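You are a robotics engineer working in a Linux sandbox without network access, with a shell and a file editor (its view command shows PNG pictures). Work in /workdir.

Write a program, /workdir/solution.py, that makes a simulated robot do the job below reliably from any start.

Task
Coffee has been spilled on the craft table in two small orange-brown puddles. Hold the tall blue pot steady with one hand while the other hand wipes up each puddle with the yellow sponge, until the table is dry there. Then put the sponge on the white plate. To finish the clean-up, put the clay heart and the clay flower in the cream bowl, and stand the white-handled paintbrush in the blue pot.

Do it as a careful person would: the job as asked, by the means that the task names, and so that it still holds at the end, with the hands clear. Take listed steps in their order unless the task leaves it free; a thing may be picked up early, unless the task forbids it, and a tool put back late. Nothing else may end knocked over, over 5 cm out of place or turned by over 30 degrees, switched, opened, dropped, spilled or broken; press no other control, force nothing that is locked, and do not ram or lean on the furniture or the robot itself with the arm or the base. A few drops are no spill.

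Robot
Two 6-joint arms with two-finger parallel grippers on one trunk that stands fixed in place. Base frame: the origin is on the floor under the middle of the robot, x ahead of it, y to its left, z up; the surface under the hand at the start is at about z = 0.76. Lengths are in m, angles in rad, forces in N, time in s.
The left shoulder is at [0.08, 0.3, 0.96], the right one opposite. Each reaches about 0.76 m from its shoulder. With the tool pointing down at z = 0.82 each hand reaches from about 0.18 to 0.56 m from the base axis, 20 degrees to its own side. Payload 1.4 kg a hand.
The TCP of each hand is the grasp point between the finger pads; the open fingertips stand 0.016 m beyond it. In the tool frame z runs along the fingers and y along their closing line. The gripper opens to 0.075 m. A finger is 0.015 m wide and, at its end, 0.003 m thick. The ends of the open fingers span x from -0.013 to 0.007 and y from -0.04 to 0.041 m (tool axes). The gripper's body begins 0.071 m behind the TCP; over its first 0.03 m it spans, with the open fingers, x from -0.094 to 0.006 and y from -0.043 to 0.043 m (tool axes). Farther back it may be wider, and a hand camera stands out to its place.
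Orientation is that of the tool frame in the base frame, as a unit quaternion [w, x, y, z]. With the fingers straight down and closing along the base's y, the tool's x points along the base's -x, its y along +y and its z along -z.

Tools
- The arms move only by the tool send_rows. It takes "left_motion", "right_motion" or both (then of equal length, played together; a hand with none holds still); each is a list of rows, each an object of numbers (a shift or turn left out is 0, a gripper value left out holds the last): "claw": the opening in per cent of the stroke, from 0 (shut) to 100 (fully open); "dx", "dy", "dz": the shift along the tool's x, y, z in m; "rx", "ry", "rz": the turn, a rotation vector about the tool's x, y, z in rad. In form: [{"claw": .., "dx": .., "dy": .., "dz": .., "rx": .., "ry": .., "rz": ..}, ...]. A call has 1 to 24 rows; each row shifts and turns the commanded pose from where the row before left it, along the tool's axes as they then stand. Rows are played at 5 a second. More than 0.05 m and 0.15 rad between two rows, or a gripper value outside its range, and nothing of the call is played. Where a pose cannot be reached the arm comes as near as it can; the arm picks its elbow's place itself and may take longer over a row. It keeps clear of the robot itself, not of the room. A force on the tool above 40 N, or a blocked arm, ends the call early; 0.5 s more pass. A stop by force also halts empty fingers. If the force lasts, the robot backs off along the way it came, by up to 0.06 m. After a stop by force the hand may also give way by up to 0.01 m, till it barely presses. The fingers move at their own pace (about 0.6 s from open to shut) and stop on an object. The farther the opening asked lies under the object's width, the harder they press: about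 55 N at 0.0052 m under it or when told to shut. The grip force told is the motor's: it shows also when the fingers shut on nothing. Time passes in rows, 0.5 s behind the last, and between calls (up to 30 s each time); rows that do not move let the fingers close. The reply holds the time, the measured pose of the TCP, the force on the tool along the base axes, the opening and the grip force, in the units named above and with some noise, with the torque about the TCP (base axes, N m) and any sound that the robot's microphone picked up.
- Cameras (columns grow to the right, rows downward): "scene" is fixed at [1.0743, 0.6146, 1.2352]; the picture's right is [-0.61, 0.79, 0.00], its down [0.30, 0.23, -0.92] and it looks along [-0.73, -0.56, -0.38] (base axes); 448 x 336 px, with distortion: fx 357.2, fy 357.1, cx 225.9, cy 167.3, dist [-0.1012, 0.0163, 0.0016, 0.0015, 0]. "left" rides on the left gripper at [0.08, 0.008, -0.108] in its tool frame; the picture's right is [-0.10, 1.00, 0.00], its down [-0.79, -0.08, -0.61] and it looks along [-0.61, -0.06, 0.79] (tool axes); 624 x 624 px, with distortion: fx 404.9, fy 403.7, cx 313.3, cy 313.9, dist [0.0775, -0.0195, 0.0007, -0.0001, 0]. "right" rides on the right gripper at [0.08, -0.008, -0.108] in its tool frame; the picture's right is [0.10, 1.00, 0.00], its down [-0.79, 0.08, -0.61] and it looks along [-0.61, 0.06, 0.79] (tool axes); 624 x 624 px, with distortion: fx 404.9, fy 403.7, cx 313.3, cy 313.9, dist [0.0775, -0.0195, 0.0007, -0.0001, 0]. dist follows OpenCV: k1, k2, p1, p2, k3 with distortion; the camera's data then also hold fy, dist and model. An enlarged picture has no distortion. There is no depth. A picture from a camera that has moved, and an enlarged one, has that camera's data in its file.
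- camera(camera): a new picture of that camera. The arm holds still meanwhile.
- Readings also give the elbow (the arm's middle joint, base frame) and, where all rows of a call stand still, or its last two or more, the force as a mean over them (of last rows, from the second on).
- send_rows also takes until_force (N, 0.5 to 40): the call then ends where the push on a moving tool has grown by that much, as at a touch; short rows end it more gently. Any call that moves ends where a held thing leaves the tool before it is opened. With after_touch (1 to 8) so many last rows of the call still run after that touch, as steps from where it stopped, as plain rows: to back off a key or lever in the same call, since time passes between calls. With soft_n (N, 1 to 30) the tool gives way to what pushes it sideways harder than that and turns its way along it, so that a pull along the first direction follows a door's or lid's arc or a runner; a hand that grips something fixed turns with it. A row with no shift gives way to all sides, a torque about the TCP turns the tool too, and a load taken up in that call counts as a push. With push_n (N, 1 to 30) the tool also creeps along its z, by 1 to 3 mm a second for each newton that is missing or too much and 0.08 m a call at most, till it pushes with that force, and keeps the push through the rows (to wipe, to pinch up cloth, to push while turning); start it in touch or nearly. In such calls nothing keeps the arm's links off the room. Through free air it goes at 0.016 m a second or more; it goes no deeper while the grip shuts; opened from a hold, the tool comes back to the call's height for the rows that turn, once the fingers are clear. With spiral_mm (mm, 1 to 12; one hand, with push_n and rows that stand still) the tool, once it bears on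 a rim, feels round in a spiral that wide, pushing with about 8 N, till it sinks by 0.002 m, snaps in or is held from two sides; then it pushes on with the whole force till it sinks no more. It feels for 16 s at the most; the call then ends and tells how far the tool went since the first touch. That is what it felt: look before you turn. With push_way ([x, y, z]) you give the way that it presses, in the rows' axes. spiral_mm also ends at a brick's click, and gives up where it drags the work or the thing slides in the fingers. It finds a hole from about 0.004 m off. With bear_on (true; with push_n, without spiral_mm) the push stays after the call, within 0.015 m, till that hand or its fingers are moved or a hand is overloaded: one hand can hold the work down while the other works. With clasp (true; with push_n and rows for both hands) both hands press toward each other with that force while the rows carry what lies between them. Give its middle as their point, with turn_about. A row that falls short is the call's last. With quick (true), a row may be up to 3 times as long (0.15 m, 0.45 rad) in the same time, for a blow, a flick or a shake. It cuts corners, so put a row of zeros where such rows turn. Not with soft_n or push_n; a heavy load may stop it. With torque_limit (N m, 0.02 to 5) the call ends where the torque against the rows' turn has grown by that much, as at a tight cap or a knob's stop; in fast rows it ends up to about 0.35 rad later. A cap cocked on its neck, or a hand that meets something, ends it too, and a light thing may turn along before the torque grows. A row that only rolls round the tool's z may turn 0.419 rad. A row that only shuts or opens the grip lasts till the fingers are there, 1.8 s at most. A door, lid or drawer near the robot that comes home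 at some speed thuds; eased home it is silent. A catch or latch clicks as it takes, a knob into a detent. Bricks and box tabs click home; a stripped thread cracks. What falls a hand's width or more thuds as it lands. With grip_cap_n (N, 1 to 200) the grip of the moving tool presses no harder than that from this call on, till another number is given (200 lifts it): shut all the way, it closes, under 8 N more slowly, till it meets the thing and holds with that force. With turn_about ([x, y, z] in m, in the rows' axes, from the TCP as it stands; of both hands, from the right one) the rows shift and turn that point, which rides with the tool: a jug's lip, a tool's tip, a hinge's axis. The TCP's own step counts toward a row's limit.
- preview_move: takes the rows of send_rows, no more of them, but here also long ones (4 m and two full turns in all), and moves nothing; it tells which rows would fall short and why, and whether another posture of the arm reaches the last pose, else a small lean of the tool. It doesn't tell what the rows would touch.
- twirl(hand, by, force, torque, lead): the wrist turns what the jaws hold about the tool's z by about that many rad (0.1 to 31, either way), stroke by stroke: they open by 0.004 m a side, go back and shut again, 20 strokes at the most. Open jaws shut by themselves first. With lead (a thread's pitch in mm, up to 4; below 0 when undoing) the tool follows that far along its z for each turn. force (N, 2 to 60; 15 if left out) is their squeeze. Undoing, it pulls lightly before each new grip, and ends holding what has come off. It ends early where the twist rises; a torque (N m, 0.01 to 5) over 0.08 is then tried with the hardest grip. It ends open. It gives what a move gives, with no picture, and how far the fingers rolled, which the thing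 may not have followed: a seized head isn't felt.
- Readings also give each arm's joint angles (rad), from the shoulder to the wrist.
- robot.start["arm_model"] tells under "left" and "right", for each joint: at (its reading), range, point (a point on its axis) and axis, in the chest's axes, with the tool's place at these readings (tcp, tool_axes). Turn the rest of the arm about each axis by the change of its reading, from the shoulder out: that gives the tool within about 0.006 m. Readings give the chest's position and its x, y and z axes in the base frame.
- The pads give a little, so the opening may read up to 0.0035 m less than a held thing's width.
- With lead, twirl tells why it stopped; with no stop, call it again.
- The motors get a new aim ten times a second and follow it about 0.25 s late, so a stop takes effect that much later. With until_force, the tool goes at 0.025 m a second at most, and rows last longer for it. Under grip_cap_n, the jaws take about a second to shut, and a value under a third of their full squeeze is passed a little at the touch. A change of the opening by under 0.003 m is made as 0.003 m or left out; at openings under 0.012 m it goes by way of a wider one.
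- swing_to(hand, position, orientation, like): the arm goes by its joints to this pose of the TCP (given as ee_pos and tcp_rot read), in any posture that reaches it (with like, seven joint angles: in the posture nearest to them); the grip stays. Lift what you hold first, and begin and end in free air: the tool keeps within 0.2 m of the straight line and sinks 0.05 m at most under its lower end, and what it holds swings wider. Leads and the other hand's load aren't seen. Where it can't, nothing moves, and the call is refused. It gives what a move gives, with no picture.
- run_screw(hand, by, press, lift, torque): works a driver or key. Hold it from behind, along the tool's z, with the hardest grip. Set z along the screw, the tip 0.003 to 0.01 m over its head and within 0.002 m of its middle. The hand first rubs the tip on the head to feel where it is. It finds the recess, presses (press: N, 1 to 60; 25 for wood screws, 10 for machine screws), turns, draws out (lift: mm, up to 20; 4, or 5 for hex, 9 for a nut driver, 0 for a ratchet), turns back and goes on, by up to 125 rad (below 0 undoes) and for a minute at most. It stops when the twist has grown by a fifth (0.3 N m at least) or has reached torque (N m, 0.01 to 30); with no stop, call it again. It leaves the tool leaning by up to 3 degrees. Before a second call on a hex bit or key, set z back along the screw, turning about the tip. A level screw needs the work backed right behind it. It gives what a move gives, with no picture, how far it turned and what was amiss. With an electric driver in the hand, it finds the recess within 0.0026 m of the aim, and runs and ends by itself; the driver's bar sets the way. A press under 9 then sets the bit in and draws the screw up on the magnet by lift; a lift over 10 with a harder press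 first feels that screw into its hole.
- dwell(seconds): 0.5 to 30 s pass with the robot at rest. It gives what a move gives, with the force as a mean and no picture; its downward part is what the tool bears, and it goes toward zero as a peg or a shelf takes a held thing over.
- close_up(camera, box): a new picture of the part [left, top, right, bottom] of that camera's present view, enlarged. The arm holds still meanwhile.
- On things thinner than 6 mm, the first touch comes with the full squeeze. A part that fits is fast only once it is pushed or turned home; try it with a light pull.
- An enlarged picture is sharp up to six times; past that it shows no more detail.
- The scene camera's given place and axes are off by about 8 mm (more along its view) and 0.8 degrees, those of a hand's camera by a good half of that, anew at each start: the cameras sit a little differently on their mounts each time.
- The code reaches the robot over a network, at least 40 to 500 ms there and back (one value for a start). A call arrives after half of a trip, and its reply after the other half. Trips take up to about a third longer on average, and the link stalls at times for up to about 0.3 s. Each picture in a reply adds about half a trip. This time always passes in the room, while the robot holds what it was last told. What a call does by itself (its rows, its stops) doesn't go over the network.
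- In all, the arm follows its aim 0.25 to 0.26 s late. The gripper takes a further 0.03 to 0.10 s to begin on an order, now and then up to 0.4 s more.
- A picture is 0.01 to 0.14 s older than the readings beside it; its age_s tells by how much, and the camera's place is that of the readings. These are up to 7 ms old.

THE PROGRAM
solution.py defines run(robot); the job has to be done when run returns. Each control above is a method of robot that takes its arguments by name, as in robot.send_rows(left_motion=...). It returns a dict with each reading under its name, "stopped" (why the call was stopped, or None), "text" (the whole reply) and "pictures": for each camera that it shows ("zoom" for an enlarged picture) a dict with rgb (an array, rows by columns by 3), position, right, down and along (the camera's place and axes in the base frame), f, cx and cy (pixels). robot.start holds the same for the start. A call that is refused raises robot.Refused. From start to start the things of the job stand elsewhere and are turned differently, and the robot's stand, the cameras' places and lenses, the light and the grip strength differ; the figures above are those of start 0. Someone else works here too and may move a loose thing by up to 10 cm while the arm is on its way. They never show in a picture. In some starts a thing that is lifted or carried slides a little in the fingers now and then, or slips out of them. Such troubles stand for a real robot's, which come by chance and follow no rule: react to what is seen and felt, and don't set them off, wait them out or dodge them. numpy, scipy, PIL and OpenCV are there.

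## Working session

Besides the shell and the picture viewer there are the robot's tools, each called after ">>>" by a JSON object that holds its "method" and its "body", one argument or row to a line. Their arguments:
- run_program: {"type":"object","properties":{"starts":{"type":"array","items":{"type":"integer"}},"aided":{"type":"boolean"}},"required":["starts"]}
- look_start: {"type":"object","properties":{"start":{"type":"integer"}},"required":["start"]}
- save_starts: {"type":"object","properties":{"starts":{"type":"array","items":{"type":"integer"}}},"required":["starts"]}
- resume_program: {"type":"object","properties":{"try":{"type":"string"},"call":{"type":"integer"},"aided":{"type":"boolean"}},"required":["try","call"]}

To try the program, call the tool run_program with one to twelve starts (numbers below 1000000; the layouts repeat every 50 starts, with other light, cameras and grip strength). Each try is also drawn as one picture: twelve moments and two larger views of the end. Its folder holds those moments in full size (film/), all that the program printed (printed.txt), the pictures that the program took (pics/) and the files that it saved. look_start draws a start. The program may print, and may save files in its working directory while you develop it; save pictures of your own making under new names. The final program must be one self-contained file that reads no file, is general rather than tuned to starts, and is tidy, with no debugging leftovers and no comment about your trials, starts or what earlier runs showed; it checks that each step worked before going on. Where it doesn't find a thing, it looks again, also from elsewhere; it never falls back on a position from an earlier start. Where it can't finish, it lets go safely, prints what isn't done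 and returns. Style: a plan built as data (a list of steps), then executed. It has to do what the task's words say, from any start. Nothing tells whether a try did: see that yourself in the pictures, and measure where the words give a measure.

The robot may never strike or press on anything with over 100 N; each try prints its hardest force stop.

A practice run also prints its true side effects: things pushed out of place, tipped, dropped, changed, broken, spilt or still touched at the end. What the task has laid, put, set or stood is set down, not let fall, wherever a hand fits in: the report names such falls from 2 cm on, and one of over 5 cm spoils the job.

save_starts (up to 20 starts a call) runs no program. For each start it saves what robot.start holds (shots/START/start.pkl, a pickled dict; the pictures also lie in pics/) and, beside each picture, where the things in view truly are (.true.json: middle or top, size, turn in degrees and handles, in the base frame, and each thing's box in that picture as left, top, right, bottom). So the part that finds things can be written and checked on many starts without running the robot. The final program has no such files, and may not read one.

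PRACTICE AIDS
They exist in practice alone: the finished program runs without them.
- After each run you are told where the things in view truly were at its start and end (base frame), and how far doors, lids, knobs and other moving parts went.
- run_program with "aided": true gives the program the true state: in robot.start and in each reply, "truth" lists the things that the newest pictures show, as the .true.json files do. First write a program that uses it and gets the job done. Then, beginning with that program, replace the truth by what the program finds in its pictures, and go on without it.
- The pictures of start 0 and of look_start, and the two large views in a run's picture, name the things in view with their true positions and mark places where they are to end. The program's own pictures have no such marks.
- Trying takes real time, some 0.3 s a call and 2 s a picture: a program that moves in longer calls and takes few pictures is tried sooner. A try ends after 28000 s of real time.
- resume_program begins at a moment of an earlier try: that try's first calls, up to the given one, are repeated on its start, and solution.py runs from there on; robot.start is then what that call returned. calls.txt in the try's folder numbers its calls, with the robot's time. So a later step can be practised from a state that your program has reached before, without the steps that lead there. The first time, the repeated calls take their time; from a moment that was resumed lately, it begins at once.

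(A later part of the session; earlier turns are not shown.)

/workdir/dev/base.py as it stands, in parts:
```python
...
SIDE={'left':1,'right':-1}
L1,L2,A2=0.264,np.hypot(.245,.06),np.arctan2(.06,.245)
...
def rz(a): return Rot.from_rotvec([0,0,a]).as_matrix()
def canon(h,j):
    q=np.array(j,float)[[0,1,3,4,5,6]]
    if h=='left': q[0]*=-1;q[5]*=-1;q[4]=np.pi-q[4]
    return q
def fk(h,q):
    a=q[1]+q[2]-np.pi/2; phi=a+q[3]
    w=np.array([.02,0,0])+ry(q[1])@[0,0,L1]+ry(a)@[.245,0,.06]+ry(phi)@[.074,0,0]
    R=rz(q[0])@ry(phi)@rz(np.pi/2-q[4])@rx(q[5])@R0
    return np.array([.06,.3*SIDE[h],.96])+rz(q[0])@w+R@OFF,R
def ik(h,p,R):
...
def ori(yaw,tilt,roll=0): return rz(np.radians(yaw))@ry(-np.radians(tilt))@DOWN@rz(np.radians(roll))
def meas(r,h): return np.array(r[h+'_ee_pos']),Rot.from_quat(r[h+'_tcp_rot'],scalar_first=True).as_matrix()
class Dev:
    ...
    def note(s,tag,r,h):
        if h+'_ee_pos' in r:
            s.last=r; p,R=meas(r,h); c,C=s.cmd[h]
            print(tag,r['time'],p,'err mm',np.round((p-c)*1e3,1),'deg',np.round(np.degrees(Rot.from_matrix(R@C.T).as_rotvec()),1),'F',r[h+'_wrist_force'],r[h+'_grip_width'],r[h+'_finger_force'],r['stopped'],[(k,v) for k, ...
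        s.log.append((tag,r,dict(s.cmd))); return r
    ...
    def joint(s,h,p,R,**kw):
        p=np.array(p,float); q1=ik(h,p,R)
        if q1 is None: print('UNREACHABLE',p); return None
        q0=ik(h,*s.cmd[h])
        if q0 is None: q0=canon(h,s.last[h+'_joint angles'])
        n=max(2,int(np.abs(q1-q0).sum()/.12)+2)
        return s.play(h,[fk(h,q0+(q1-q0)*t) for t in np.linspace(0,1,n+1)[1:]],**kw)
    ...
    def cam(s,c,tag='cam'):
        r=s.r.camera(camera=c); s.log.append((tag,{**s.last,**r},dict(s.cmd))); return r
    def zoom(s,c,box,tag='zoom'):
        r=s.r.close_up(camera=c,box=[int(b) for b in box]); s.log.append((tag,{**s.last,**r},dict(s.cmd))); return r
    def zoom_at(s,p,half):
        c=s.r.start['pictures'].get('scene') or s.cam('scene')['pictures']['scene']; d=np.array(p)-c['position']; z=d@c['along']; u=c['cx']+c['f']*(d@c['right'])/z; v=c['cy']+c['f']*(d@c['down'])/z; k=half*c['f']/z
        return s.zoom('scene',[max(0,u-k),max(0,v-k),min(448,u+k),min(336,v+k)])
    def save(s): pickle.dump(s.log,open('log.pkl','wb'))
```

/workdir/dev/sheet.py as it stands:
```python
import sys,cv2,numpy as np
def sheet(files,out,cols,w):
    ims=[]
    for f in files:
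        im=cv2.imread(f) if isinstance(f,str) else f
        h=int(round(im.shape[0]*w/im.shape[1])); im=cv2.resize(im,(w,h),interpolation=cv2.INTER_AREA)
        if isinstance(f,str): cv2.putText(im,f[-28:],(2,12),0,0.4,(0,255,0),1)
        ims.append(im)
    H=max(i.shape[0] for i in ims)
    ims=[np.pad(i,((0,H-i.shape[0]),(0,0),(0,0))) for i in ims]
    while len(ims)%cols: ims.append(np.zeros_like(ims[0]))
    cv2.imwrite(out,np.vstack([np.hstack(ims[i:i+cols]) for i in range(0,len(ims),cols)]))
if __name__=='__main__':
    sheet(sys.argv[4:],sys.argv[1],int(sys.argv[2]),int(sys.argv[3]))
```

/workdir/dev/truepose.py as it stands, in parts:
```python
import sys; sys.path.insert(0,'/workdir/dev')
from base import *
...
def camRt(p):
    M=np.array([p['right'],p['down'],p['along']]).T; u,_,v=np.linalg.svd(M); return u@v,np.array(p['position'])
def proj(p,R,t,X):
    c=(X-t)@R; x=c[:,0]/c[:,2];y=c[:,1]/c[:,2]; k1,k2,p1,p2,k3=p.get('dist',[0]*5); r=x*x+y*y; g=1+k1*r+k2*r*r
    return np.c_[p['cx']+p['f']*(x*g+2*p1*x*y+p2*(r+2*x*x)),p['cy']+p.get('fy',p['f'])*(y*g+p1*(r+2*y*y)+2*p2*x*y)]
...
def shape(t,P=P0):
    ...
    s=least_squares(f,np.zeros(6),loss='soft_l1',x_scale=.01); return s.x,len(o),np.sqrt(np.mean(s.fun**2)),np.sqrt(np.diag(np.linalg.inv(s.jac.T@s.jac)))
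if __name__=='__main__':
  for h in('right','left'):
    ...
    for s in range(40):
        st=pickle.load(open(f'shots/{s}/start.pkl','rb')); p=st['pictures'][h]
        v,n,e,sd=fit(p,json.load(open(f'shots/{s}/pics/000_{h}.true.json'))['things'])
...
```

View /workdir/out/a.jpg

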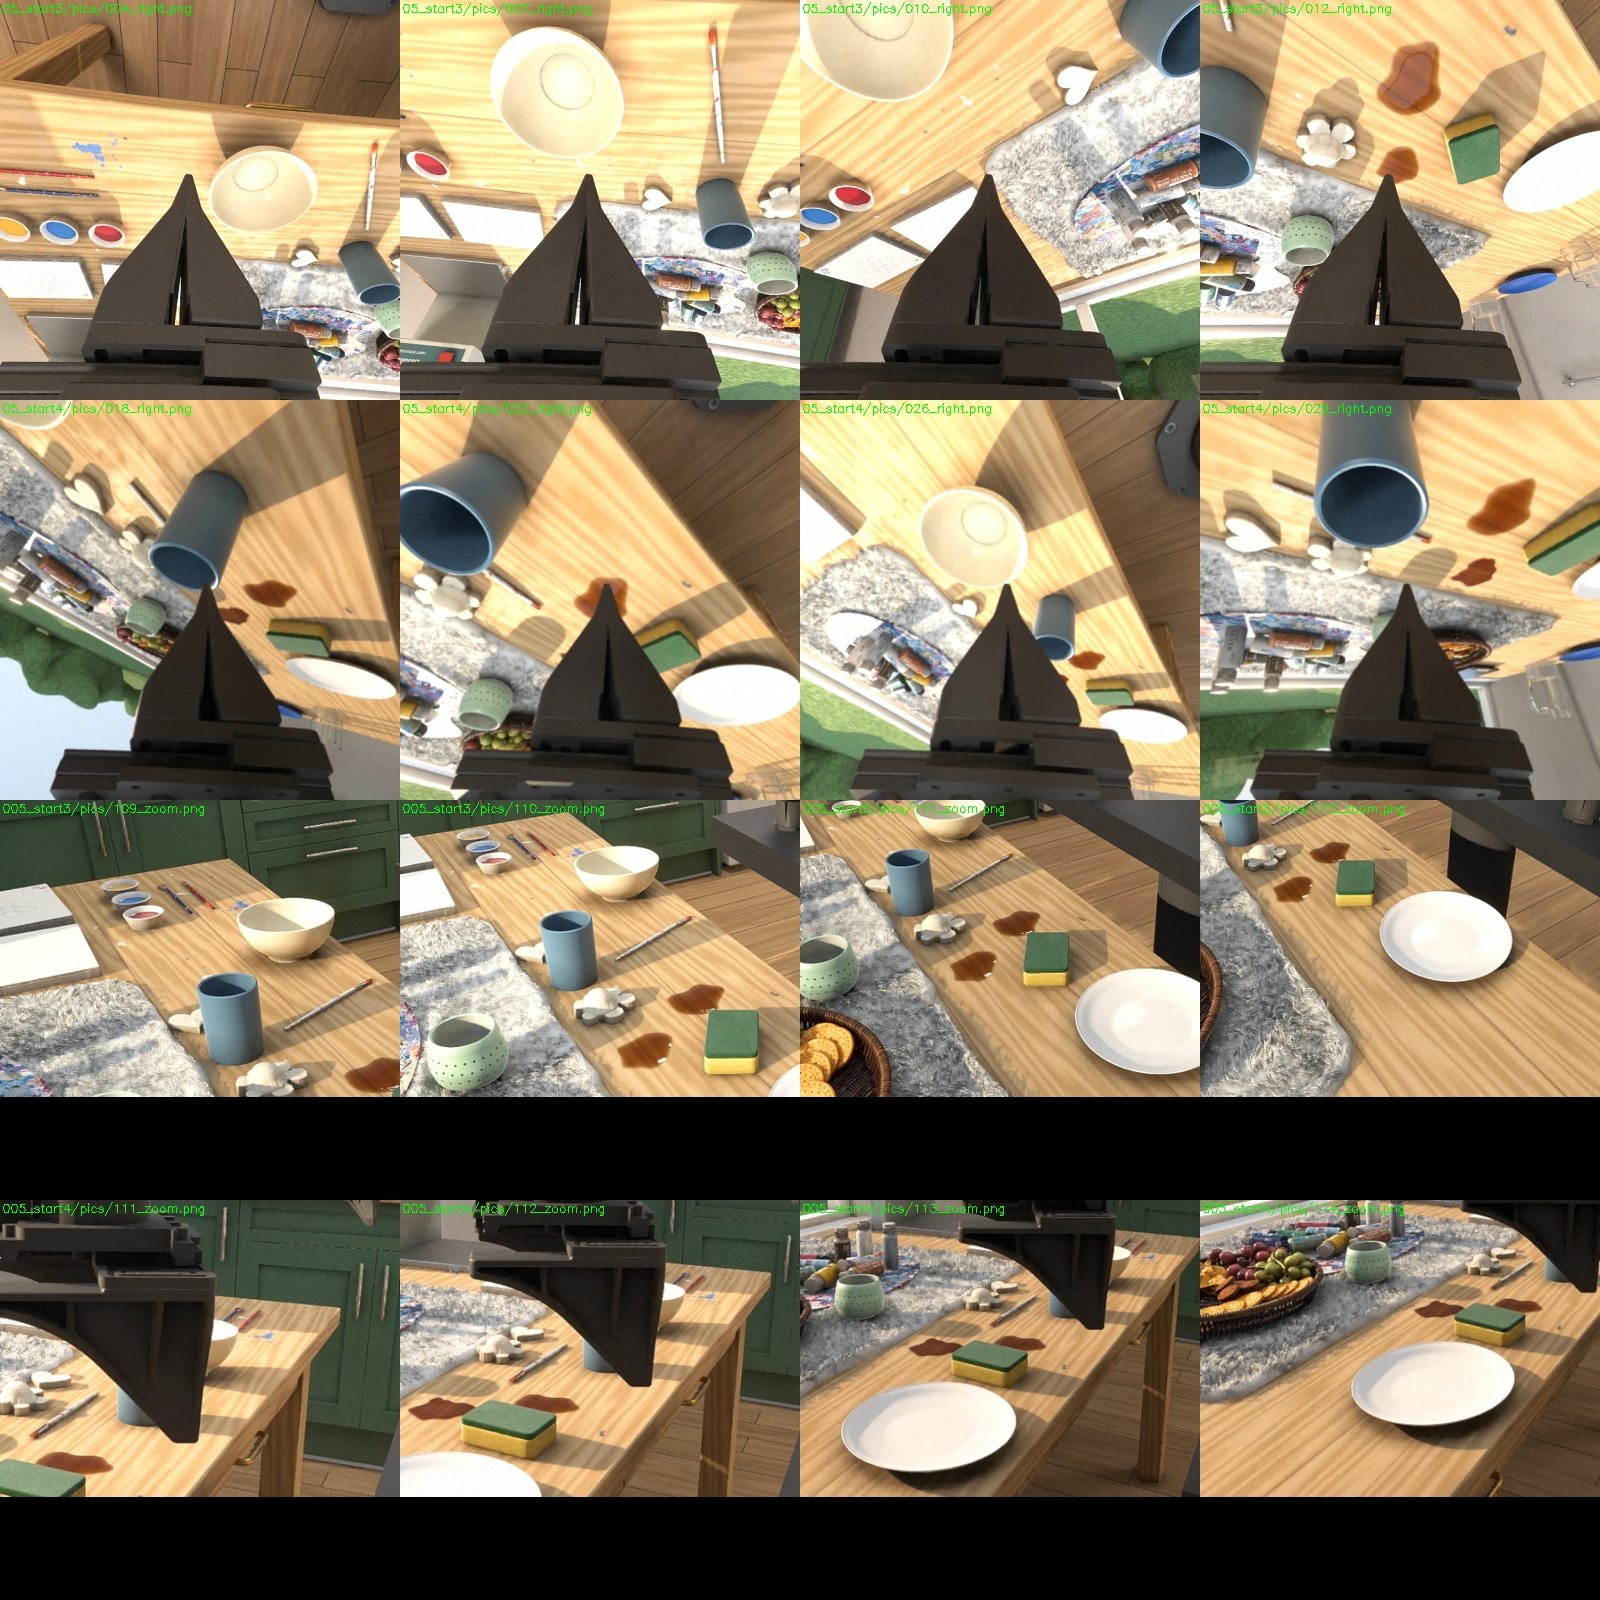

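```bash
cd /workdir; cat > dev/ba0.py <<'E'
import sys; sys.path.insert(0,'/workdir/dev')
from truepose import *
from scipy.sparse import lil_matrix
X0,X1,Y0,Y1=.25,.85,-.8,.45
gx,gy=np.meshgrid(np.arange(X0,X1,.001),np.arange(Y0,Y1,.001),indexing='ij'); G=np.c_[gx.ravel(),gy.ravel(),gx.ravel()*0+.76]
def rays(p,uv):
    K=np.array([[p['f'],0,p['cx']],[0,p.get('fy',p['f']),p['cy']],[0,0,1]])
    n=cv2.undistortPoints(np.array(uv,np.float64).reshape(-1,1,2),K,np.array(p.get('dist',np.zeros(5)),float)).reshape(-1,2); return np.c_[n,np.ones(len(n))]
def ortho(p,R,t,mask):
    c=(G-t)@R; ok=(c[:,2]>.02)&(np.hypot(c[:,0],c[:,1])<1.15*c[:,2]); uv=proj(p,R,t,G); uv[~ok]=-10
    d=np.linalg.norm(G-t,axis=1); res=d*d/(t[2]-.76)/p['f']
    uv=uv.astype(np.float32).reshape(*gx.shape,2)
    return cv2.remap(p['rgb'],uv,None,cv2.INTER_LINEAR),(cv2.remap(mask,uv,None,cv2.INTER_NEAREST)>0)&(res<.003).reshape(gx.shape)
def hit(R,t,d,z=.76):
    w=d@R.T; return (t+w*((z-t[2])/w[:,2:]))[:,:2]
def bp(im,m):
    g=np.log(im[...,1:].astype(np.float32).mean(2)+10); m=m.astype(np.float32)
    B=lambda a,s:cv2.GaussianBlur(a*m,(0,0),s)/(cv2.GaussianBlur(m,(0,0),s)+1e-4)
    d=B(g,1.2)-B(g,6); return d/np.sqrt(B(d*d,10)+.01**2)*m
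if __name__=='__main__':
    run=sys.argv[1]
    L=[r for t,r,c in pickle.load(open(run+'/log.pkl','rb')) if t=='cam']; P=[r['pictures']['right'] for r in L]
    mask=cv2.erode((np.percentile([p['rgb'].max(2) for p in P],80,axis=0)>120).astype(np.uint8),np.ones((11,11)))
    pose=[camRt(p) for p in P]; n=len(P); V=np.zeros((n,6))
    cur=lambda V,i:(Rot.from_rotvec(V[i,:3]).as_matrix()@pose[i][0],pose[i][1]+V[i,3:])
    sift=cv2.SIFT_create(1500,contrastThreshold=.02,edgeThreshold=15)
    for it in range(2):
        F=[]
        for i,p in enumerate(P):
            R,t=cur(V,i); im,m=ortho(p,R,t,mask); g=np.clip(128+45*bp(im,m),0,255).astype(np.uint8)
            k=sift.detect(g,cv2.erode(m.astype(np.uint8),np.ones((15,15)))); k=[cv2.KeyPoint(x,y,max(s,4),0) for x,y,s in {(*a.pt,a.size) for a in k}]; k,ds=sift.compute(g,k)
            xy=np.array([a.pt[::-1] for a in k])*.001+[X0,Y0]; F.append((xy,ds,(np.c_[xy,xy[:,0]*0+.76]-t)@R))
        M=[]
        for i in range(n):
            for j in range(i):
                D=np.linalg.norm(F[i][0][:,None]-F[j][0][None],axis=2)<(.07,.02)[it]
                m=[a[0] for a in cv2.BFMatcher().knnMatch(F[i][1],F[j][1],2,mask=D.astype(np.uint8)) if len(a)==2 and a[0].distance<.7*a[1].distance and a[0].distance<250]
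                if len(m)<15: continue
                a=np.array([x.queryIdx for x in m]);b=np.array([x.trainIdx for x in m])
                H,k=cv2.findHomography(F[i][0][a],F[j][0][b],cv2.RANSAC,.002)
                if H is None or k.sum()<15: continue
                k=np.random.permutation(np.flatnonzero(k))[:40]; M.append((i,j,F[i][2][a[k]],F[j][2][b[k]]))
        I=np.concatenate([[m[0]]*len(m[2]) for m in M]);J=np.concatenate([[m[1]]*len(m[2]) for m in M]);A_=np.vstack([m[2] for m in M]);B_=np.vstack([m[3] for m in M])
        def res(V):
            Rs=Rot.from_rotvec(V[:,:3]).as_matrix()@np.array([p[0] for p in pose]); ts=np.array([p[1] for p in pose])+V[:,3:]
            def h(I,A): w=np.einsum('nij,nj->ni',Rs[I],A); return (ts[I]+w*((.76-ts[I,2:])/w[:,2:]))[:,:2]
            a,b=h(I,A_),h(J,B_); return (a-b)*1e3*(np.mean([p[1][2] for p in pose])-.76)/(ts[:,2].mean()-.76)
        for k in range(8):
            r=res(V); w=np.repeat(1/np.sqrt(1+(r**2).sum(1)/(1 if k>2 or it else 50)),2)
            Jc=np.array([((res(V+1e-6*np.eye(n*6)[c].reshape(n,6))-r)/1e-6).ravel()*w for c in range(n*6)]).T
            pr=np.tile([1/.05]*3+[1/.01]*3,n)**2
            V=V-np.linalg.solve(Jc.T@Jc+np.diag(pr),Jc.T@(r.ravel()*w)+pr*V.ravel()).reshape(n,6)
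        print('pairs',len(M),'median res',np.median(np.linalg.norm(res(V),axis=1)))
    cnt=np.bincount(np.r_[I,J],minlength=n)
    Q=np.array([canon('right',r['right_joint angles']) for r in L])
    pickle.dump((V,Q,cnt,pose,I,J,A_,B_,[{k:v for k,v in r.items() if k!='pictures'} for r in L]),open(run+'/ba.pkl','wb'))
    if len(sys.argv)>2:
      for i in range(n): print(cnt[i],np.round(Q[i],2),np.round(np.degrees(rz(-Q[i,0])@V[i,:3]),1),np.round(rz(-Q[i,0])@V[i,3:]*1e3,1))
    O=[ortho(P[i],*cur(V,i),mask) for i in range(n) if cnt[i]>100]
    cv2.imwrite(run+'/mean.jpg',(sum(o*m[...,None].astype(np.float32) for o,m in O)/(sum(m*1. for o,m in O)[...,None]+1e-6))[...,::-1])
E
time python3 dev/ba0.py runs/005_start0 v
```

```text
pairs 623 median res 0.591234861497298
pairs 631 median res 0.6639081608402767
1440 [0.18 0.11 1.55 1.47 1.57 0.19] [-0.8  3.2  0.7] [-1.7  1.7  3.7]
1354 [0.02 0.05 1.62 1.33 1.71 0.06] [-0.6  3.7  0.7] [-3.6  2.5  3.2]
1166 [-0.11  0.5   0.99  1.47  1.56  0.55] [-0.6  3.5  0.8] [-7.3  5.4 -0.9]
1252 [ 0.52  0.68  0.98  1.3   1.4  -0.03] [-1.4  3.6  0.5] [ 1.9 -5.6  1.1]
1380 [ 0.38 -0.05  2.18  0.44  1.61 -0.46] [-1.5  3.5  0.3] [ 0.6 -3.1 -1. ]
1341 [0.63 0.61 1.24 1.23 1.6  0.  ] [-1.3  3.8  0.6] [ 2.2 -6.5  4.3]
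1268 [-0.23  0.01  1.67  1.19  1.51 -1.03] [-0.7  3.1  0.6] [-0.1  1.5 -3.2]
1406 [ 0.29  0.42  1.56  0.75  1.38 -0.  ] [-1.4  3.5  0.3] [-1.1 -3.6 -1.8]
1440 [0.37 0.27 1.48 1.3  1.56 0.16] [-1.   3.4  0.6] [-0.6 -1.   2.2]
1392 [-0.17  0.4   1.39  1.07  1.29 -0.02] [-1.   3.5  0.6] [-4.7  3.4 -0.5]
1099 [-0.13  0.04  1.75  1.19  1.55  0.07] [-0.6  3.5  0.5] [-5.8  2.5  2.2]
1381 [ 0.33  0.6   1.09  1.39  1.28 -0.09] [-1.2  3.1  0.6] [ 1.3 -2.9  1.3]
1285 [ 0.3   0.14  1.48  1.31  1.81 -0.96] [-1.   3.3  0.6] [ 5.4 -2.   1.2]
1440 [0.26 0.28 1.48 1.41 1.78 0.1 ] [-0.7  3.5  0.9] [0.  0.7 5.5]
1341 [ 0.25  0.36  1.45  0.84  1.34 -0.59] [-1.5  3.3  0.2] [ 2.1 -2.9 -3.6]
1062 [ 0.76  0.72  1.08  0.97  1.78 -0.01] [-1.4  4.3  0.2] [  0.9 -10.1   1.1]
1390 [0.09 0.07 1.62 1.11 1.69 0.09] [-1.   3.7  0.5] [-3.9  2.2  0.6]
1440 [ 0.26 -0.11  1.88  1.12  1.62  0.01] [-1.2  3.4  0.3] [-2.7  0.1  1.3]
1230 [ 0.58  0.2   1.69  0.87  1.54 -0.82] [-1.6  3.5  0.2] [ 5.3 -7.2  0.4]
1143 [-0.24  0.43  1.25  1.28  1.54 -0.01] [-0.8  3.8  0.7] [-5.4  4.4  2.5]
1440 [0.41 0.08 1.7  1.13 1.58 0.68] [-1.2  3.5  0.4] [-2.1  2.7 -2. ]
1440 [ 0.34 -0.11  2.14  0.7   1.57  0.01] [-1.5  3.3  0.4] [-2.7  0.5 -1.2]
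1440 [ 0.28 -0.11  1.98  1.    1.53  0.27] [-1.3  3.3  0.6] [-3.5  3.1 -0. ]
1436 [-0.17  0.04  1.72  0.97  1.28 -0.02] [-1.1  3.3  0.4] [-5.6  3.8 -2.3]
1417 [-0.07 -0.13  2.09  0.6   1.3  -0.88] [-1.2  2.8 -0.2] [-1.2  0.4 -5.6]
1425 [ 0.09 -0.02  1.68  1.1   1.69  0.01] [-1.   3.7  0.2] [-3.6  0.4  0.8]
979 [ 0.17 -0.2   2.2   0.64  1.8   0.8 ] [-1.3  3.8 -0.2] [-4.6  7.5 -6.9]
1371 [0.53 0.37 1.17 1.24 1.64 0.01] [-1.4  3.9  0.3] [ 1.3 -5.6  0.9]
1383 [ 0.2   0.83  0.73  1.46  1.82 -0.81] [-0.9  3.3  0.6] [ 2.2 -1.4  1.7]
1409 [0.51 0.5  1.17 1.23 1.84 0.03] [-1.1  4.3  0.4] [ 1.1 -4.9  3.5]
1157 [0.71 0.36 1.7  0.5  1.73 0.87] [-1.8  4.2 -0.1] [ -0.3  -2.  -10. ]
1430 [-0.08 -0.06  2.06  0.72  1.26 -0.03] [-1.2  3.   0.4] [-5.8  4.  -3.6]
1258 [ 0.43  0.21  1.69  0.75  1.31 -0.41] [-1.8  3.2 -0. ] [ 1.6 -4.4 -2.4]
1347 [ 0.54  0.22  1.82  0.51  1.8  -0.05] [-1.5  4.1  0. ] [-1.5 -6.3 -0.4]
1209 [ 0.46  0.67  0.97  1.4   1.36 -0.85] [-1.3  3.2  0.9] [ 6.5 -4.3 -1.2]
1191 [0.73 0.73 0.86 1.39 1.59 0.  ] [-1.4  4.1  0.4] [ 3.2 -7.4  2.7]
1140 [-0.42  0.22  1.61  1.1   1.25  0.08] [-0.7  3.4  0.7] [-8.8  5.7 -0.5][ WARN:0@89.350] global loadsave.cpp:1063 imwrite_ Unsupported depth image for selected encoder is fallbacked to CV_8U.

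real	1m29.563s
user	1m36.415s
sys	0m12.144s
```

```bash
cd /workdir; (python3 dev/ba0.py runs/005_start3 2>/dev/null; python3 dev/ba0.py runs/005_start4 2>/dev/null); cat > dev/ba1.py <<'E'
import sys; sys.path.insert(0,'/workdir/dev')
from truepose import *
for run in sys.argv[1:]:
    V,Q,cnt,pose,I,J,A_,B_,L=pickle.load(open(run+'/ba.pkl','rb')); n=len(Q)
    T=[meas(r,'right') for r in L]
    Rc=Rot.from_matrix([T[i][1].T@pose[i][0] for i in range(n)]).mean().as_matrix(); tc=np.mean([T[i][1].T@(pose[i][1]-T[i][0]) for i in range(n)],0)
    print(run,tc,Rc.T.ravel())
    T=[(t-R@Rc.T@tc,R@Rc.T) for R,t in pose]
    import base; base.LO-=.1;base.HI+=.1
    Q=np.array([ik('right',*x) for x in T]); sg=np.sign(np.r_[Q[:1]*0,np.diff(Q,axis=0)])
    a=Q[:,1]+Q[:,2]-np.pi/2; phi=a+Q[:,3]
    l2=np.sin(Q[:,1])*L1; l3=np.cos(a-A2)*L2; l4=np.cos(phi)*.12
    def poses(x):
        Rs=[];ts=[]
        for i in range(n):
            q=Q[i]+np.r_[0,x[:5]]
            q[1]+=x[11]*(l2[i]*1.5+l3[i]+l4[i]*.7); q[2]+=x[12]*(l3[i]+l4[i]*.7); q[3]+=x[13]*l4[i]; q[4]+=x[14]*np.cos(Q[i,4])*.1
            q+=x[15:21]*sg[i]
            p,R=fk('right',q); B=Rot.from_rotvec([x[21],x[22],0]).as_matrix(); o=np.array([.06,-.3,.92]); p=o+B@(p-o)+[0,0,x[23]];R=B@R
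            Rs.append(R@Rot.from_rotvec(x[5:8]).as_matrix()@Rc); ts.append(p+R@(tc+x[8:11]))
        return np.array(Rs),np.array(ts)
    S=np.random.permutation(len(I))[:6000]
    def res(x):
        Rs,ts=poses(x)
        def h(I,A): w=np.einsum('nij,nj->ni',Rs[I],A); return (ts[I]+w*((.76-ts[I,2:])/w[:,2:]))[:,:2]
        return (h(I[S],A_[S])-h(J[S],B_[S]))*1e3
    for name,sd in [('offsets',[.03]*5+[.008]*3+[.004]*3+[1e-7]*13),('+flex',[.03]*5+[.008]*3+[.004]*3+[.05]*4+[1e-7]*9),('+lash',[.03]*5+[.008]*3+[.004]*3+[.05]*4+[.01]*6+[1e-7]*3),('+base',[.03]*5+[.008]*3+[.004]*3+[.05]*4+[.01]*6+[.01]*3)]:
        sd=np.array(sd); s=least_squares(lambda y:np.r_[res(y*sd).ravel(),y*3],np.zeros(24),loss='cauchy',f_scale=1.5,max_nfev=30); x=s.x*sd
        print(name,round(np.median(np.linalg.norm(res(x),axis=1)),3),'q',np.round(np.degrees(x[:5]),1),'cam',np.round(np.degrees(x[5:8]),1),np.round(x[8:11]*1e3,1),'flex',np.round(x[11:15],3),'lash',np.round(np.degrees(x[15:21]),2),np.round(np.degrees(x[21:23]),1),round(x[23]*1e3,1))
E
python3 dev/ba1.py runs/005_start[034]
```

```text
pairs 610 median res 0.690546499184382
pairs 611 median res 0.6510379413582883
pairs 579 median res 0.6554389796447004
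pairs 598 median res 0.6791985838859212
runs/005_start0 [ 0.0806 -0.0074 -0.1079] [ 0.0972  0.9953 -0.0003 -0.7876  0.0768 -0.6114 -0.6084  0.0597  0.7913]
offsets 1.787 q [ 0.4  0.   3.2  0.7 -1.4] cam [ 0.1 -0.1 -0. ] [ 7.7 -4.1 -2.1] flex [ 0. -0.  0.  0.] lash [-0. -0.  0. -0.  0.  0.] [-0. -0.] 0.0
+flex 1.724 q [-1.   1.1  3.1  0.7 -1.4] cam [ 0.2  0.  -0. ] [ 5.4 -3.4 -0.3] flex [ 0.031 -0.005  0.035  0.055] lash [-0. -0.  0. -0.  0.  0.] [ 0. -0.] -0.0
+lash 1.119 q [-0.2  0.1  3.2  0.7 -1.4] cam [ 0.2  0.1 -0. ] [ 5.5 -3.  -0.4] flex [0.025 0.011 0.032 0.02 ] lash [-0.15 -0.06 -0.03 -0.01 -0.04 -0.03] [ 0. -0.] 0.0
+base 0.967 q [ 1.  -0.3  2.8  0.7 -1.4] cam [ 0.3  0.2 -0. ] [ 4.9 -2.9  3.5] flex [0.015 0.027 0.094 0.124] lash [-0.15 -0.06 -0.02 -0.01 -0.03 -0.03] [ 0.3 -1.3] 0.1
runs/005_start3 [ 0.0791 -0.0073 -0.1073] [ 0.0975  0.9952  0.0002 -0.7873  0.0772 -0.6117 -0.6088  0.0595  0.7911]
offsets 1.547 q [ 0.2 -0.3 -2.2 -1.6 -0.5] cam [-0.2 -0.1 -0. ] [-0.7  6.3  3. ] flex [ 0.  0. -0. -0.] lash [-0. -0. -0. -0.  0.  0.] [-0. -0.] 0.0
+flex 1.476 q [-1.3  0.7 -2.3 -1.7 -0.5] cam [-0.1 -0.  -0. ] [-2.4  7.1  5.6] flex [ 0.03  -0.002  0.036  0.086] lash [-0. -0. -0. -0.  0.  0.] [0. 0.] 0.0
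+lash 0.895 q [-0.7  0.2 -2.2 -1.7 -0.5] cam [-0.1 -0.  -0. ] [-2.3  7.5  5.5] flex [0.025 0.    0.031 0.061] lash [-0.14 -0.02 -0.02 -0.01 -0.04 -0.01] [-0. -0.] 0.0
+base 0.846 q [-0.   0.5 -2.7 -1.7 -0.5] cam [-0.1 -0.  -0. ] [-1.9  7.1  8.1] flex [ 0.016 -0.009  0.079  0.115] lash [-0.14 -0.02 -0.02 -0.01 -0.03 -0.02] [-0.1 -0.1] 6.7
runs/005_start4 [ 0.0802 -0.0083 -0.1077] [ 0.0978  0.9952 -0.0015 -0.7867  0.0764 -0.6127 -0.6096  0.0611  0.7904]
offsets 1.578 q [ 0.5 -0.1  0.6  0.3 -4.6] cam [ 0.3 -0.6  0. ] [ 9.8 -2.9 -3.3] flex [-0. -0. -0. -0.] lash [-0. -0.  0. -0. -0.  0.] [-0.  0.] -0.0
+flex 1.489 q [-1.   0.5  0.7  0.3 -4.6] cam [ 0.4 -0.6  0. ] [ 8.2 -2.1  0.9] flex [ 0.024 -0.004  0.074  0.113] lash [-0. -0.  0. -0.  0.  0.] [-0. -0.] -0.0
+lash 0.949 q [-0.4 -0.3  1.   0.3 -4.6] cam [ 0.4 -0.6  0. ] [ 8.4 -1.9  1.6] flex [0.02  0.014 0.077 0.101] lash [-0.13 -0.04 -0.02 -0.02 -0.04 -0.02] [-0. -0.] -0.0
+base 0.89 q [ 0.  -0.6  0.9  0.3 -4.6] cam [ 0.4 -0.5  0. ] [ 8.2 -2.   2.5] flex [0.016 0.025 0.089 0.128] lash [-0.13 -0.05 -0.02 -0.02 -0.03 -0.03] [-0.1 -0.5] -0.1
```

View /workdir/runs/005_start0/mean.jpg

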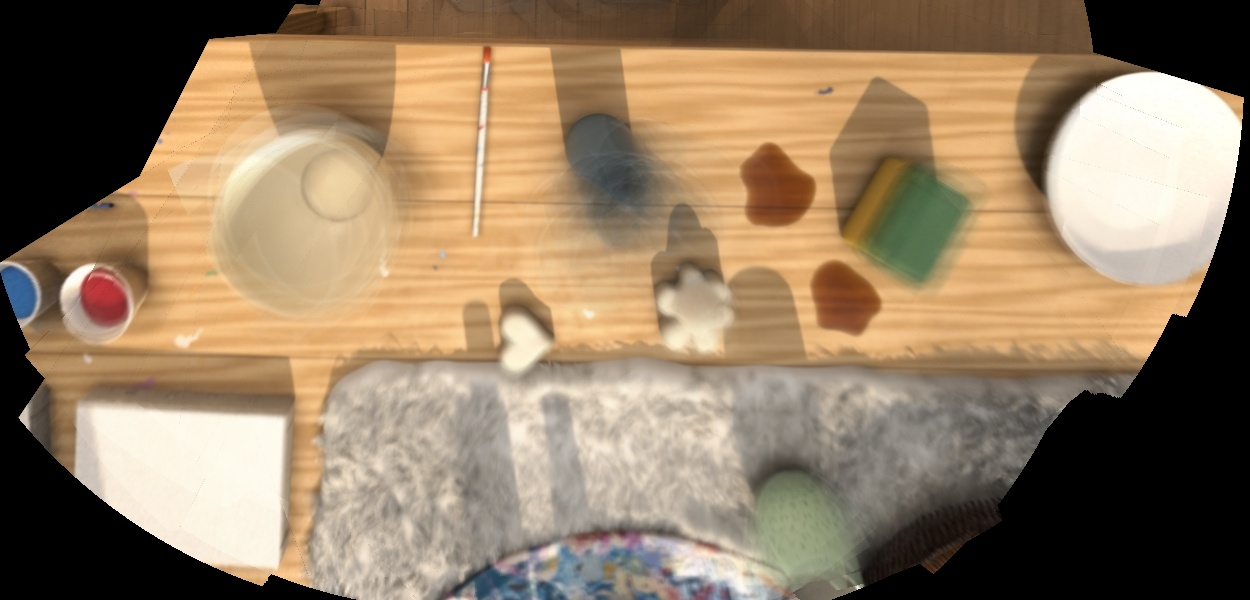

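```bash
cd /workdir; cat > dev/e4.py <<'E'
def run(robot):
    d=Dev(robot)
    try:
        d.zoom('right',[380,270,580,470]); d.zoom('right',[150,0,470,320])
        h='left'; c=robot.start['pictures']['scene']['position']; p=np.array([.26,.25,1.04]); az=np.degrees(np.arctan2(*(c-p)[1::-1]))
        print(az)
        for yaw,cl in((az-90,100),(az-180,100),(az-180,0)):
            d.joint(h,p,ori(yaw,0),claw=cl); d.zoom_at(p+[0,0,.09]+ori(yaw,0)@[-.01,0,0],.125)
        d.joint(h,[.27,.2,.86],ori(-25,0),claw=100); d.zoom_at([.27,.2,1.0],.2)
    finally: d.save()
E
cat dev/base.py dev/e4.py > solution.py
```

```text
(no output)
```

>>> {"method": "run_program", "body": {
  "starts": [4],
  "aided": true
}}

```text
start 4: the program ran to its end; ended at 9 s after 7 calls; force stops 0; side effects: none; picture: runs/006_start4/film.png
truly, at the start (base frame, m): brush pot middle [0.472, -0.16, 0.808], turned 76.0 degrees; sponge middle [0.481, 0.134, 0.776]; side plate middle [0.465, 0.313, 0.77], turned -169.0 degrees; clay heart middle [0.64, -0.225, 0.766], turned 180.0 degrees; cereal bowl middle [0.487, -0.366, 0.794], turned 86.0 degrees; clay flower middle [0.631, -0.13, 0.777], turned 180.0 degrees; flat paintbrush middle [0.563, -0.124, 0.764], turned 88.0 degrees; brush pot top [0.472, -0.16, 0.764], turned 76.0 degrees; fine paintbrush middle [0.48, -0.733, 0.764], turned -89.0 degrees
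truly, at the end (base frame, m): brush pot middle [0.472, -0.16, 0.808], turned 76.0 degrees; sponge middle [0.481, 0.134, 0.776]; side plate middle [0.465, 0.313, 0.77], turned -169.0 degrees; clay heart middle [0.64, -0.225, 0.766], turned 180.0 degrees; cereal bowl middle [0.487, -0.366, 0.794], turned 86.0 degrees; clay flower middle [0.631, -0.13, 0.777], turned 180.0 degrees; flat paintbrush middle [0.563, -0.124, 0.764], turned 88.0 degrees; brush pot top [0.472, -0.16, 0.764], turned 76.0 degrees; left table drawer middle [0.58, 0.38, 0.653], slid to 0.0 (shut 0.0, open 0.33); fine paintbrush middle [0.48, -0.733, 0.764], turned -89.0 degrees
truly, parts that move: left table drawer slides from 0 (shut) to 330 (open) mm: 0 at the start, 0 to 0 on the way, 0 at the end
103.79805119683121
UNREACHABLE [0.26 0.25 1.04]
UNREACHABLE [0.26 0.25 1.04]
UNREACHABLE [0.26 0.25 1.04]
move 8.3 [0.2698 0.1993 0.8594] err mm [-0.2 -0.7 -0.6] deg [0.1 0.3 0. ] F [5.0, -2.8, 0.3] 0.075 0.1 None []
```

```bash
cd /workdir; sed -i 's/p=np.array(\[.26,.25,1.04\])/p=np.array([.28,.25,0.97])/; s/^        d.zoom(.right.*$//' dev/e4.py; cat dev/base.py dev/e4.py > solution.py
```

```text
(no output)
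```

>>> {"method": "run_program", "body": {
  "starts": [4],
  "aided": true
}}

```text
start 4: the program ran to its end; ended at 17 s after 8 calls; force stops 0; side effects: none; picture: runs/007_start4/film.png
truly, at the start (base frame, m): brush pot middle [0.472, -0.16, 0.808], turned 76.0 degrees; sponge middle [0.481, 0.134, 0.776]; side plate middle [0.465, 0.313, 0.77], turned -169.0 degrees; clay heart middle [0.64, -0.225, 0.766], turned 180.0 degrees; cereal bowl middle [0.487, -0.366, 0.794], turned 86.0 degrees; clay flower middle [0.631, -0.13, 0.777], turned 180.0 degrees; flat paintbrush middle [0.563, -0.124, 0.764], turned 88.0 degrees; brush pot top [0.472, -0.16, 0.764], turned 76.0 degrees; fine paintbrush middle [0.48, -0.733, 0.764], turned -89.0 degrees
truly, at the end (base frame, m): brush pot middle [0.472, -0.16, 0.808], turned 76.0 degrees; sponge middle [0.481, 0.134, 0.776]; side plate middle [0.465, 0.313, 0.77], turned -169.0 degrees; clay heart middle [0.64, -0.225, 0.766], turned 180.0 degrees; cereal bowl middle [0.487, -0.366, 0.794], turned 86.0 degrees; clay flower middle [0.631, -0.13, 0.777], turned 180.0 degrees; flat paintbrush middle [0.563, -0.124, 0.764], turned 88.0 degrees; brush pot top [0.472, -0.16, 0.764], turned 76.0 degrees; left table drawer middle [0.58, 0.38, 0.653], slid to 0.0 (shut 0.0, open 0.33); fine paintbrush middle [0.48, -0.733, 0.764], turned -89.0 degrees
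truly, parts that move: left table drawer slides from 0 (shut) to 330 (open) mm: 0 at the start, 0 to 0 on the way, 0 at the end
105.60008358576246
move 4.1 [0.2797 0.249  0.9701] err mm [-0.3 -1.   0.1] deg [0.1 0.4 0. ] F [3.8, -1.5, 2.2] 0.075 0.1 None []
move 8.8 [0.2823 0.2506 0.9685] err mm [ 2.3  0.6 -1.5] deg [-0.   0.3  0.7] F [5.9, -1.4, 2.7] 0.075 0.2 None []
move 11.0 [0.2811 0.2507 0.9683] err mm [ 1.1  0.7 -1.7] deg [0.1 0.1 0.3] F [2.6, -0.2, 0.9] 0.0 44.2 None []
move 15.9 [0.2707 0.2002 0.8628] err mm [0.7 0.2 2.8] deg [-0.2 -0.2 -0.1] F [-0.4, 0.6, 1.5] 0.075 0.1 None []
```

```bash
cd /workdir; python3 - <<'E'
import sys; sys.path.insert(0,'dev')
from truepose import *
from sheet import sheet
L=[r for t,r,c in pickle.load(open('runs/007_start4/log.pkl','rb')) if t=='zoom']
ims=[]
for i,r in enumerate(L):
    p=r['pictures']['zoom']; k=620/p['rgb'].shape[1]; im=cv2.resize((255*(p['rgb'][...,::-1]/255)**.55).astype(np.uint8),None,fx=k,fy=k,interpolation=cv2.INTER_CUBIC); t,R=meas(r,'left')
    for a in np.arange(-.12,.121,.02):
        for z in np.arange(-.28,.021,.02):
            X=t+R@([a,0,z] if i in(0,3) else [-.044,a,z]); u=(proj(p,*camRt(p),X[None])[0]+.5)*k-.5
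            cv2.circle(im,tuple(np.round(u).astype(int)),2,(0,0,255) if abs(a)<1e-6 or abs(z)<1e-6 or abs(z+.1)<1e-6 else (0,255,255),-1)
    ims.append(im)
ims+=[r['pictures']['zoom']['rgb'][...,::-1] for t,r,c in pickle.load(open('runs/006_start4/log.pkl','rb')) if t=='zoom'][:2]
print([i.shape for i in ims])
sheet(ims,'out/a.jpg',3,620)
E
```

```text
[(461, 620, 3), (461, 620, 3), (461, 620, 3), (461, 620, 3), (624, 624, 3), (624, 624, 3)]
```

View /workdir/out/a.jpg

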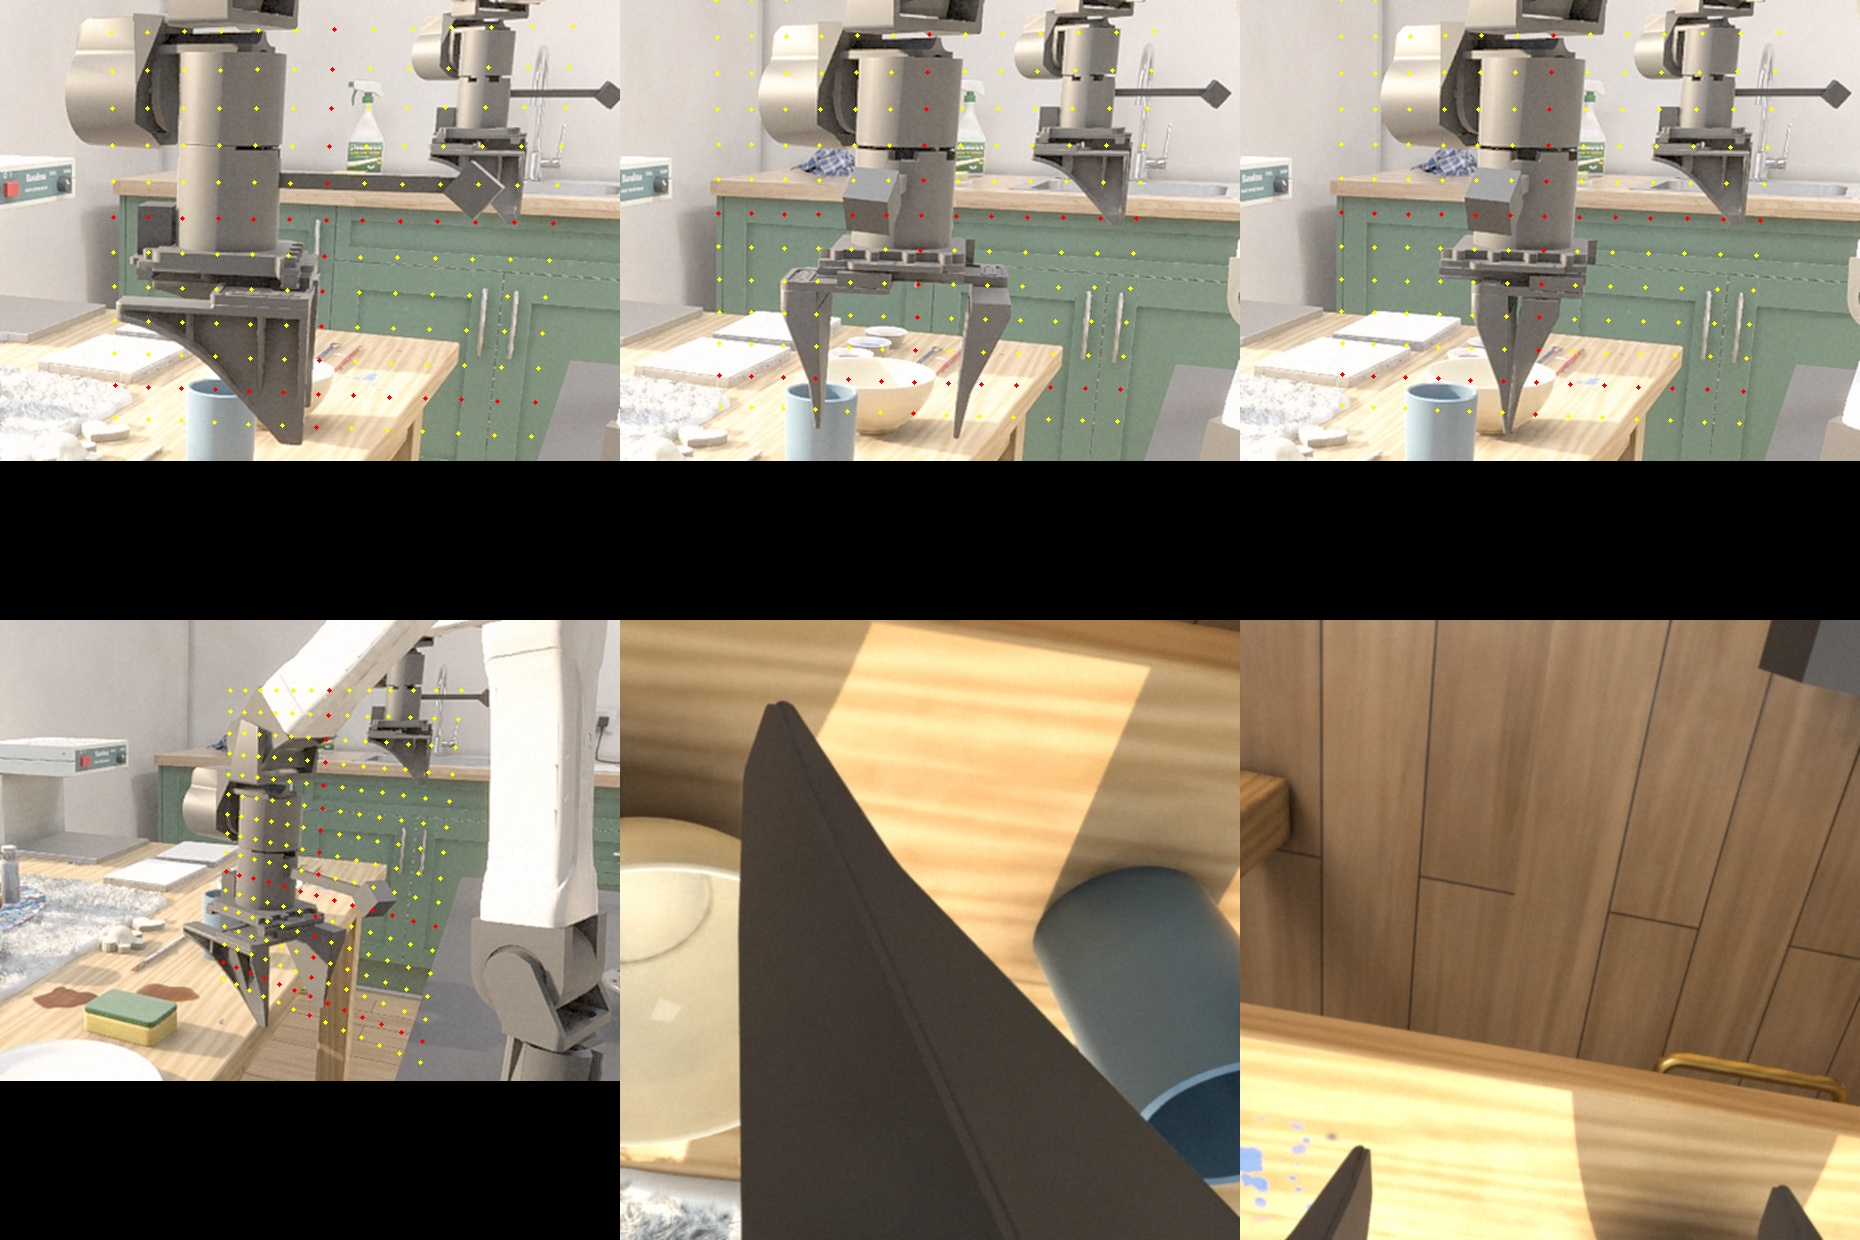

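```bash
cd /workdir; cat > dev/e5.py <<'E'
SURVEY=[ # x, |y|, z, azimuth-relative roll, tilt, claw
 (.34,.26,1.02,0,3,100),(.46,.36,1.0,-75,20,0),(.44,.17,1.0,-40,18,0),(.53,.24,.95,0,25,0),(.46,.2,1.0,85,20,0),(.38,.4,.98,20,5,100)]
def spose(h,s):
    x,y,z,roll,tilt,c=s; k=SIDE[h]; p=np.array([x,y*k,z]); az=np.degrees(np.arctan2(p[1]-.3*k,x-.06))
    return p,ori(az,tilt,-roll*k)
def run(robot):
    d=Dev(robot)
    try:
        d.joint('left',*spose('left',SURVEY[0]))
        for h in('right','left'):
            for s in SURVEY:
                d.joint(h,*spose(h,s),claw=s[-1]); d.cam(h)
    finally: d.save()
E
cat dev/base.py dev/e5.py | sed "s/^            print(tag/            0 and print(tag/" > solution.py; python3 -c "
from solution import *
for h in SIDE:
  for s in SURVEY:
    p,R=spose(h,s); print(ik(h,p,R),p+R@[.08,0,-.108],R@[-.61,0,.79])
"
python3 - <<'E'
import sys; sys.path.insert(0,'dev')
from truepose import *
for h in SIDE:
  U=[]
  for s in range(40):
    p=pickle.load(open(f'shots/{s}/start.pkl','rb'))['pictures'][h]; im=cv2.GaussianBlur(p['rgb'],(0,0),1).astype(int)
    m=((im.max(2)<100)&(np.ptp(im,axis=2)<28)).astype(np.uint8); n,l=cv2.connectedComponents(cv2.morphologyEx(m,cv2.MORPH_OPEN,np.ones((3,3)))); m=l==np.bincount(l[580][l[580]>0]).argmax()
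    u=[]
    for a,b in((140,300),(330,500)):
        v=np.flatnonzero(m[:,a:b].any(1))[0]; u+=[a+np.flatnonzero(m[v+1,a:b]).mean(),v-.5]
    U.append(u)
  U=np.array(U); ok=abs(U[:,3]-U[:,1]-np.median(U[:,3]-U[:,1]))<6; print(h,ok.sum(),U[ok].mean(0),U[ok].std(0),(U[ok,3]-U[ok,1]).std(),(U[ok,2]-U[ok,0]).std())
  k=SIDE[h]; Rc=np.array([[-.0974*k,.9952,0],[-.7873,-.077*k,-.6117],[-.6088,-.0596*k,.7911]]).T; tc=np.array([.08,.0078*k,-.108])
  d=rays(p,U[ok].mean(0).reshape(2,2))@Rc.T; print(tc+d*((.016-tc[2])/d[:,2:]))
E
```

```text
[-0.1419  0.1733  1.4694  1.4465  1.5708  0.    ] [0.2553 0.2721 1.1237] [ 0.644 -0.092 -0.757]
[0.0308 0.244  1.5131 1.0377 1.5305 1.198 ] [0.3928 0.4281 1.0944] [ 0.5013 -0.5206 -0.6884]
[-0.4035  0.3486  1.3398  1.1399  1.548   0.6279] [0.3699 0.2483 1.0838] [ 0.5246 -0.5939 -0.6069]
[-0.127   0.5586  1.2425  0.9042  1.5708  0.    ] [0.4128 0.255  1.0141] [ 0.8796 -0.1123 -0.4582]
[-0.1235  0.2471  1.5195  1.0283  1.6123 -1.3693] [0.3985 0.1332 1.0991] [ 0.458   0.5119 -0.7242]
[ 0.3444  0.3234  1.4373  1.2937  1.5744 -0.3077] [0.3077 0.3487 1.081 ] [ 0.5485  0.39   -0.737 ]
[ 0.1419  0.1733  1.4694  1.4465  1.5708 -0.    ] [ 0.2553 -0.2721  1.1237] [ 0.644  0.092 -0.757]
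[-0.0308  0.244   1.5131  1.0377  1.6111 -1.198 ] [ 0.3928 -0.4281  1.0944] [ 0.5013  0.5206 -0.6884]
[ 0.4035  0.3486  1.3398  1.1399  1.5936 -0.6279] [ 0.3699 -0.2483  1.0838] [ 0.5246  0.5939 -0.6069]
[ 0.127   0.5586  1.2425  0.9042  1.5708 -0.    ] [ 0.4128 -0.255   1.0141] [ 0.8796  0.1123 -0.4582]
[0.1235 0.2471 1.5195 1.0283 1.5293 1.3693] [ 0.3985 -0.1332  1.0991] [ 0.458  -0.5119 -0.7242]
[-0.3444  0.3234  1.4373  1.2937  1.5672  0.3077] [ 0.3077 -0.3487  1.081 ] [ 0.5485 -0.39   -0.737 ]
left 35 [201.9286 279.1286 425.4714 260.1571] [13.3466 10.3843 11.6698 10.3176] 1.8896063730041661 17.059715048939722Traceback (most recent call last):
  File "<stdin>", line 14, in <module>
NameError: name 'rays' is not defined
```

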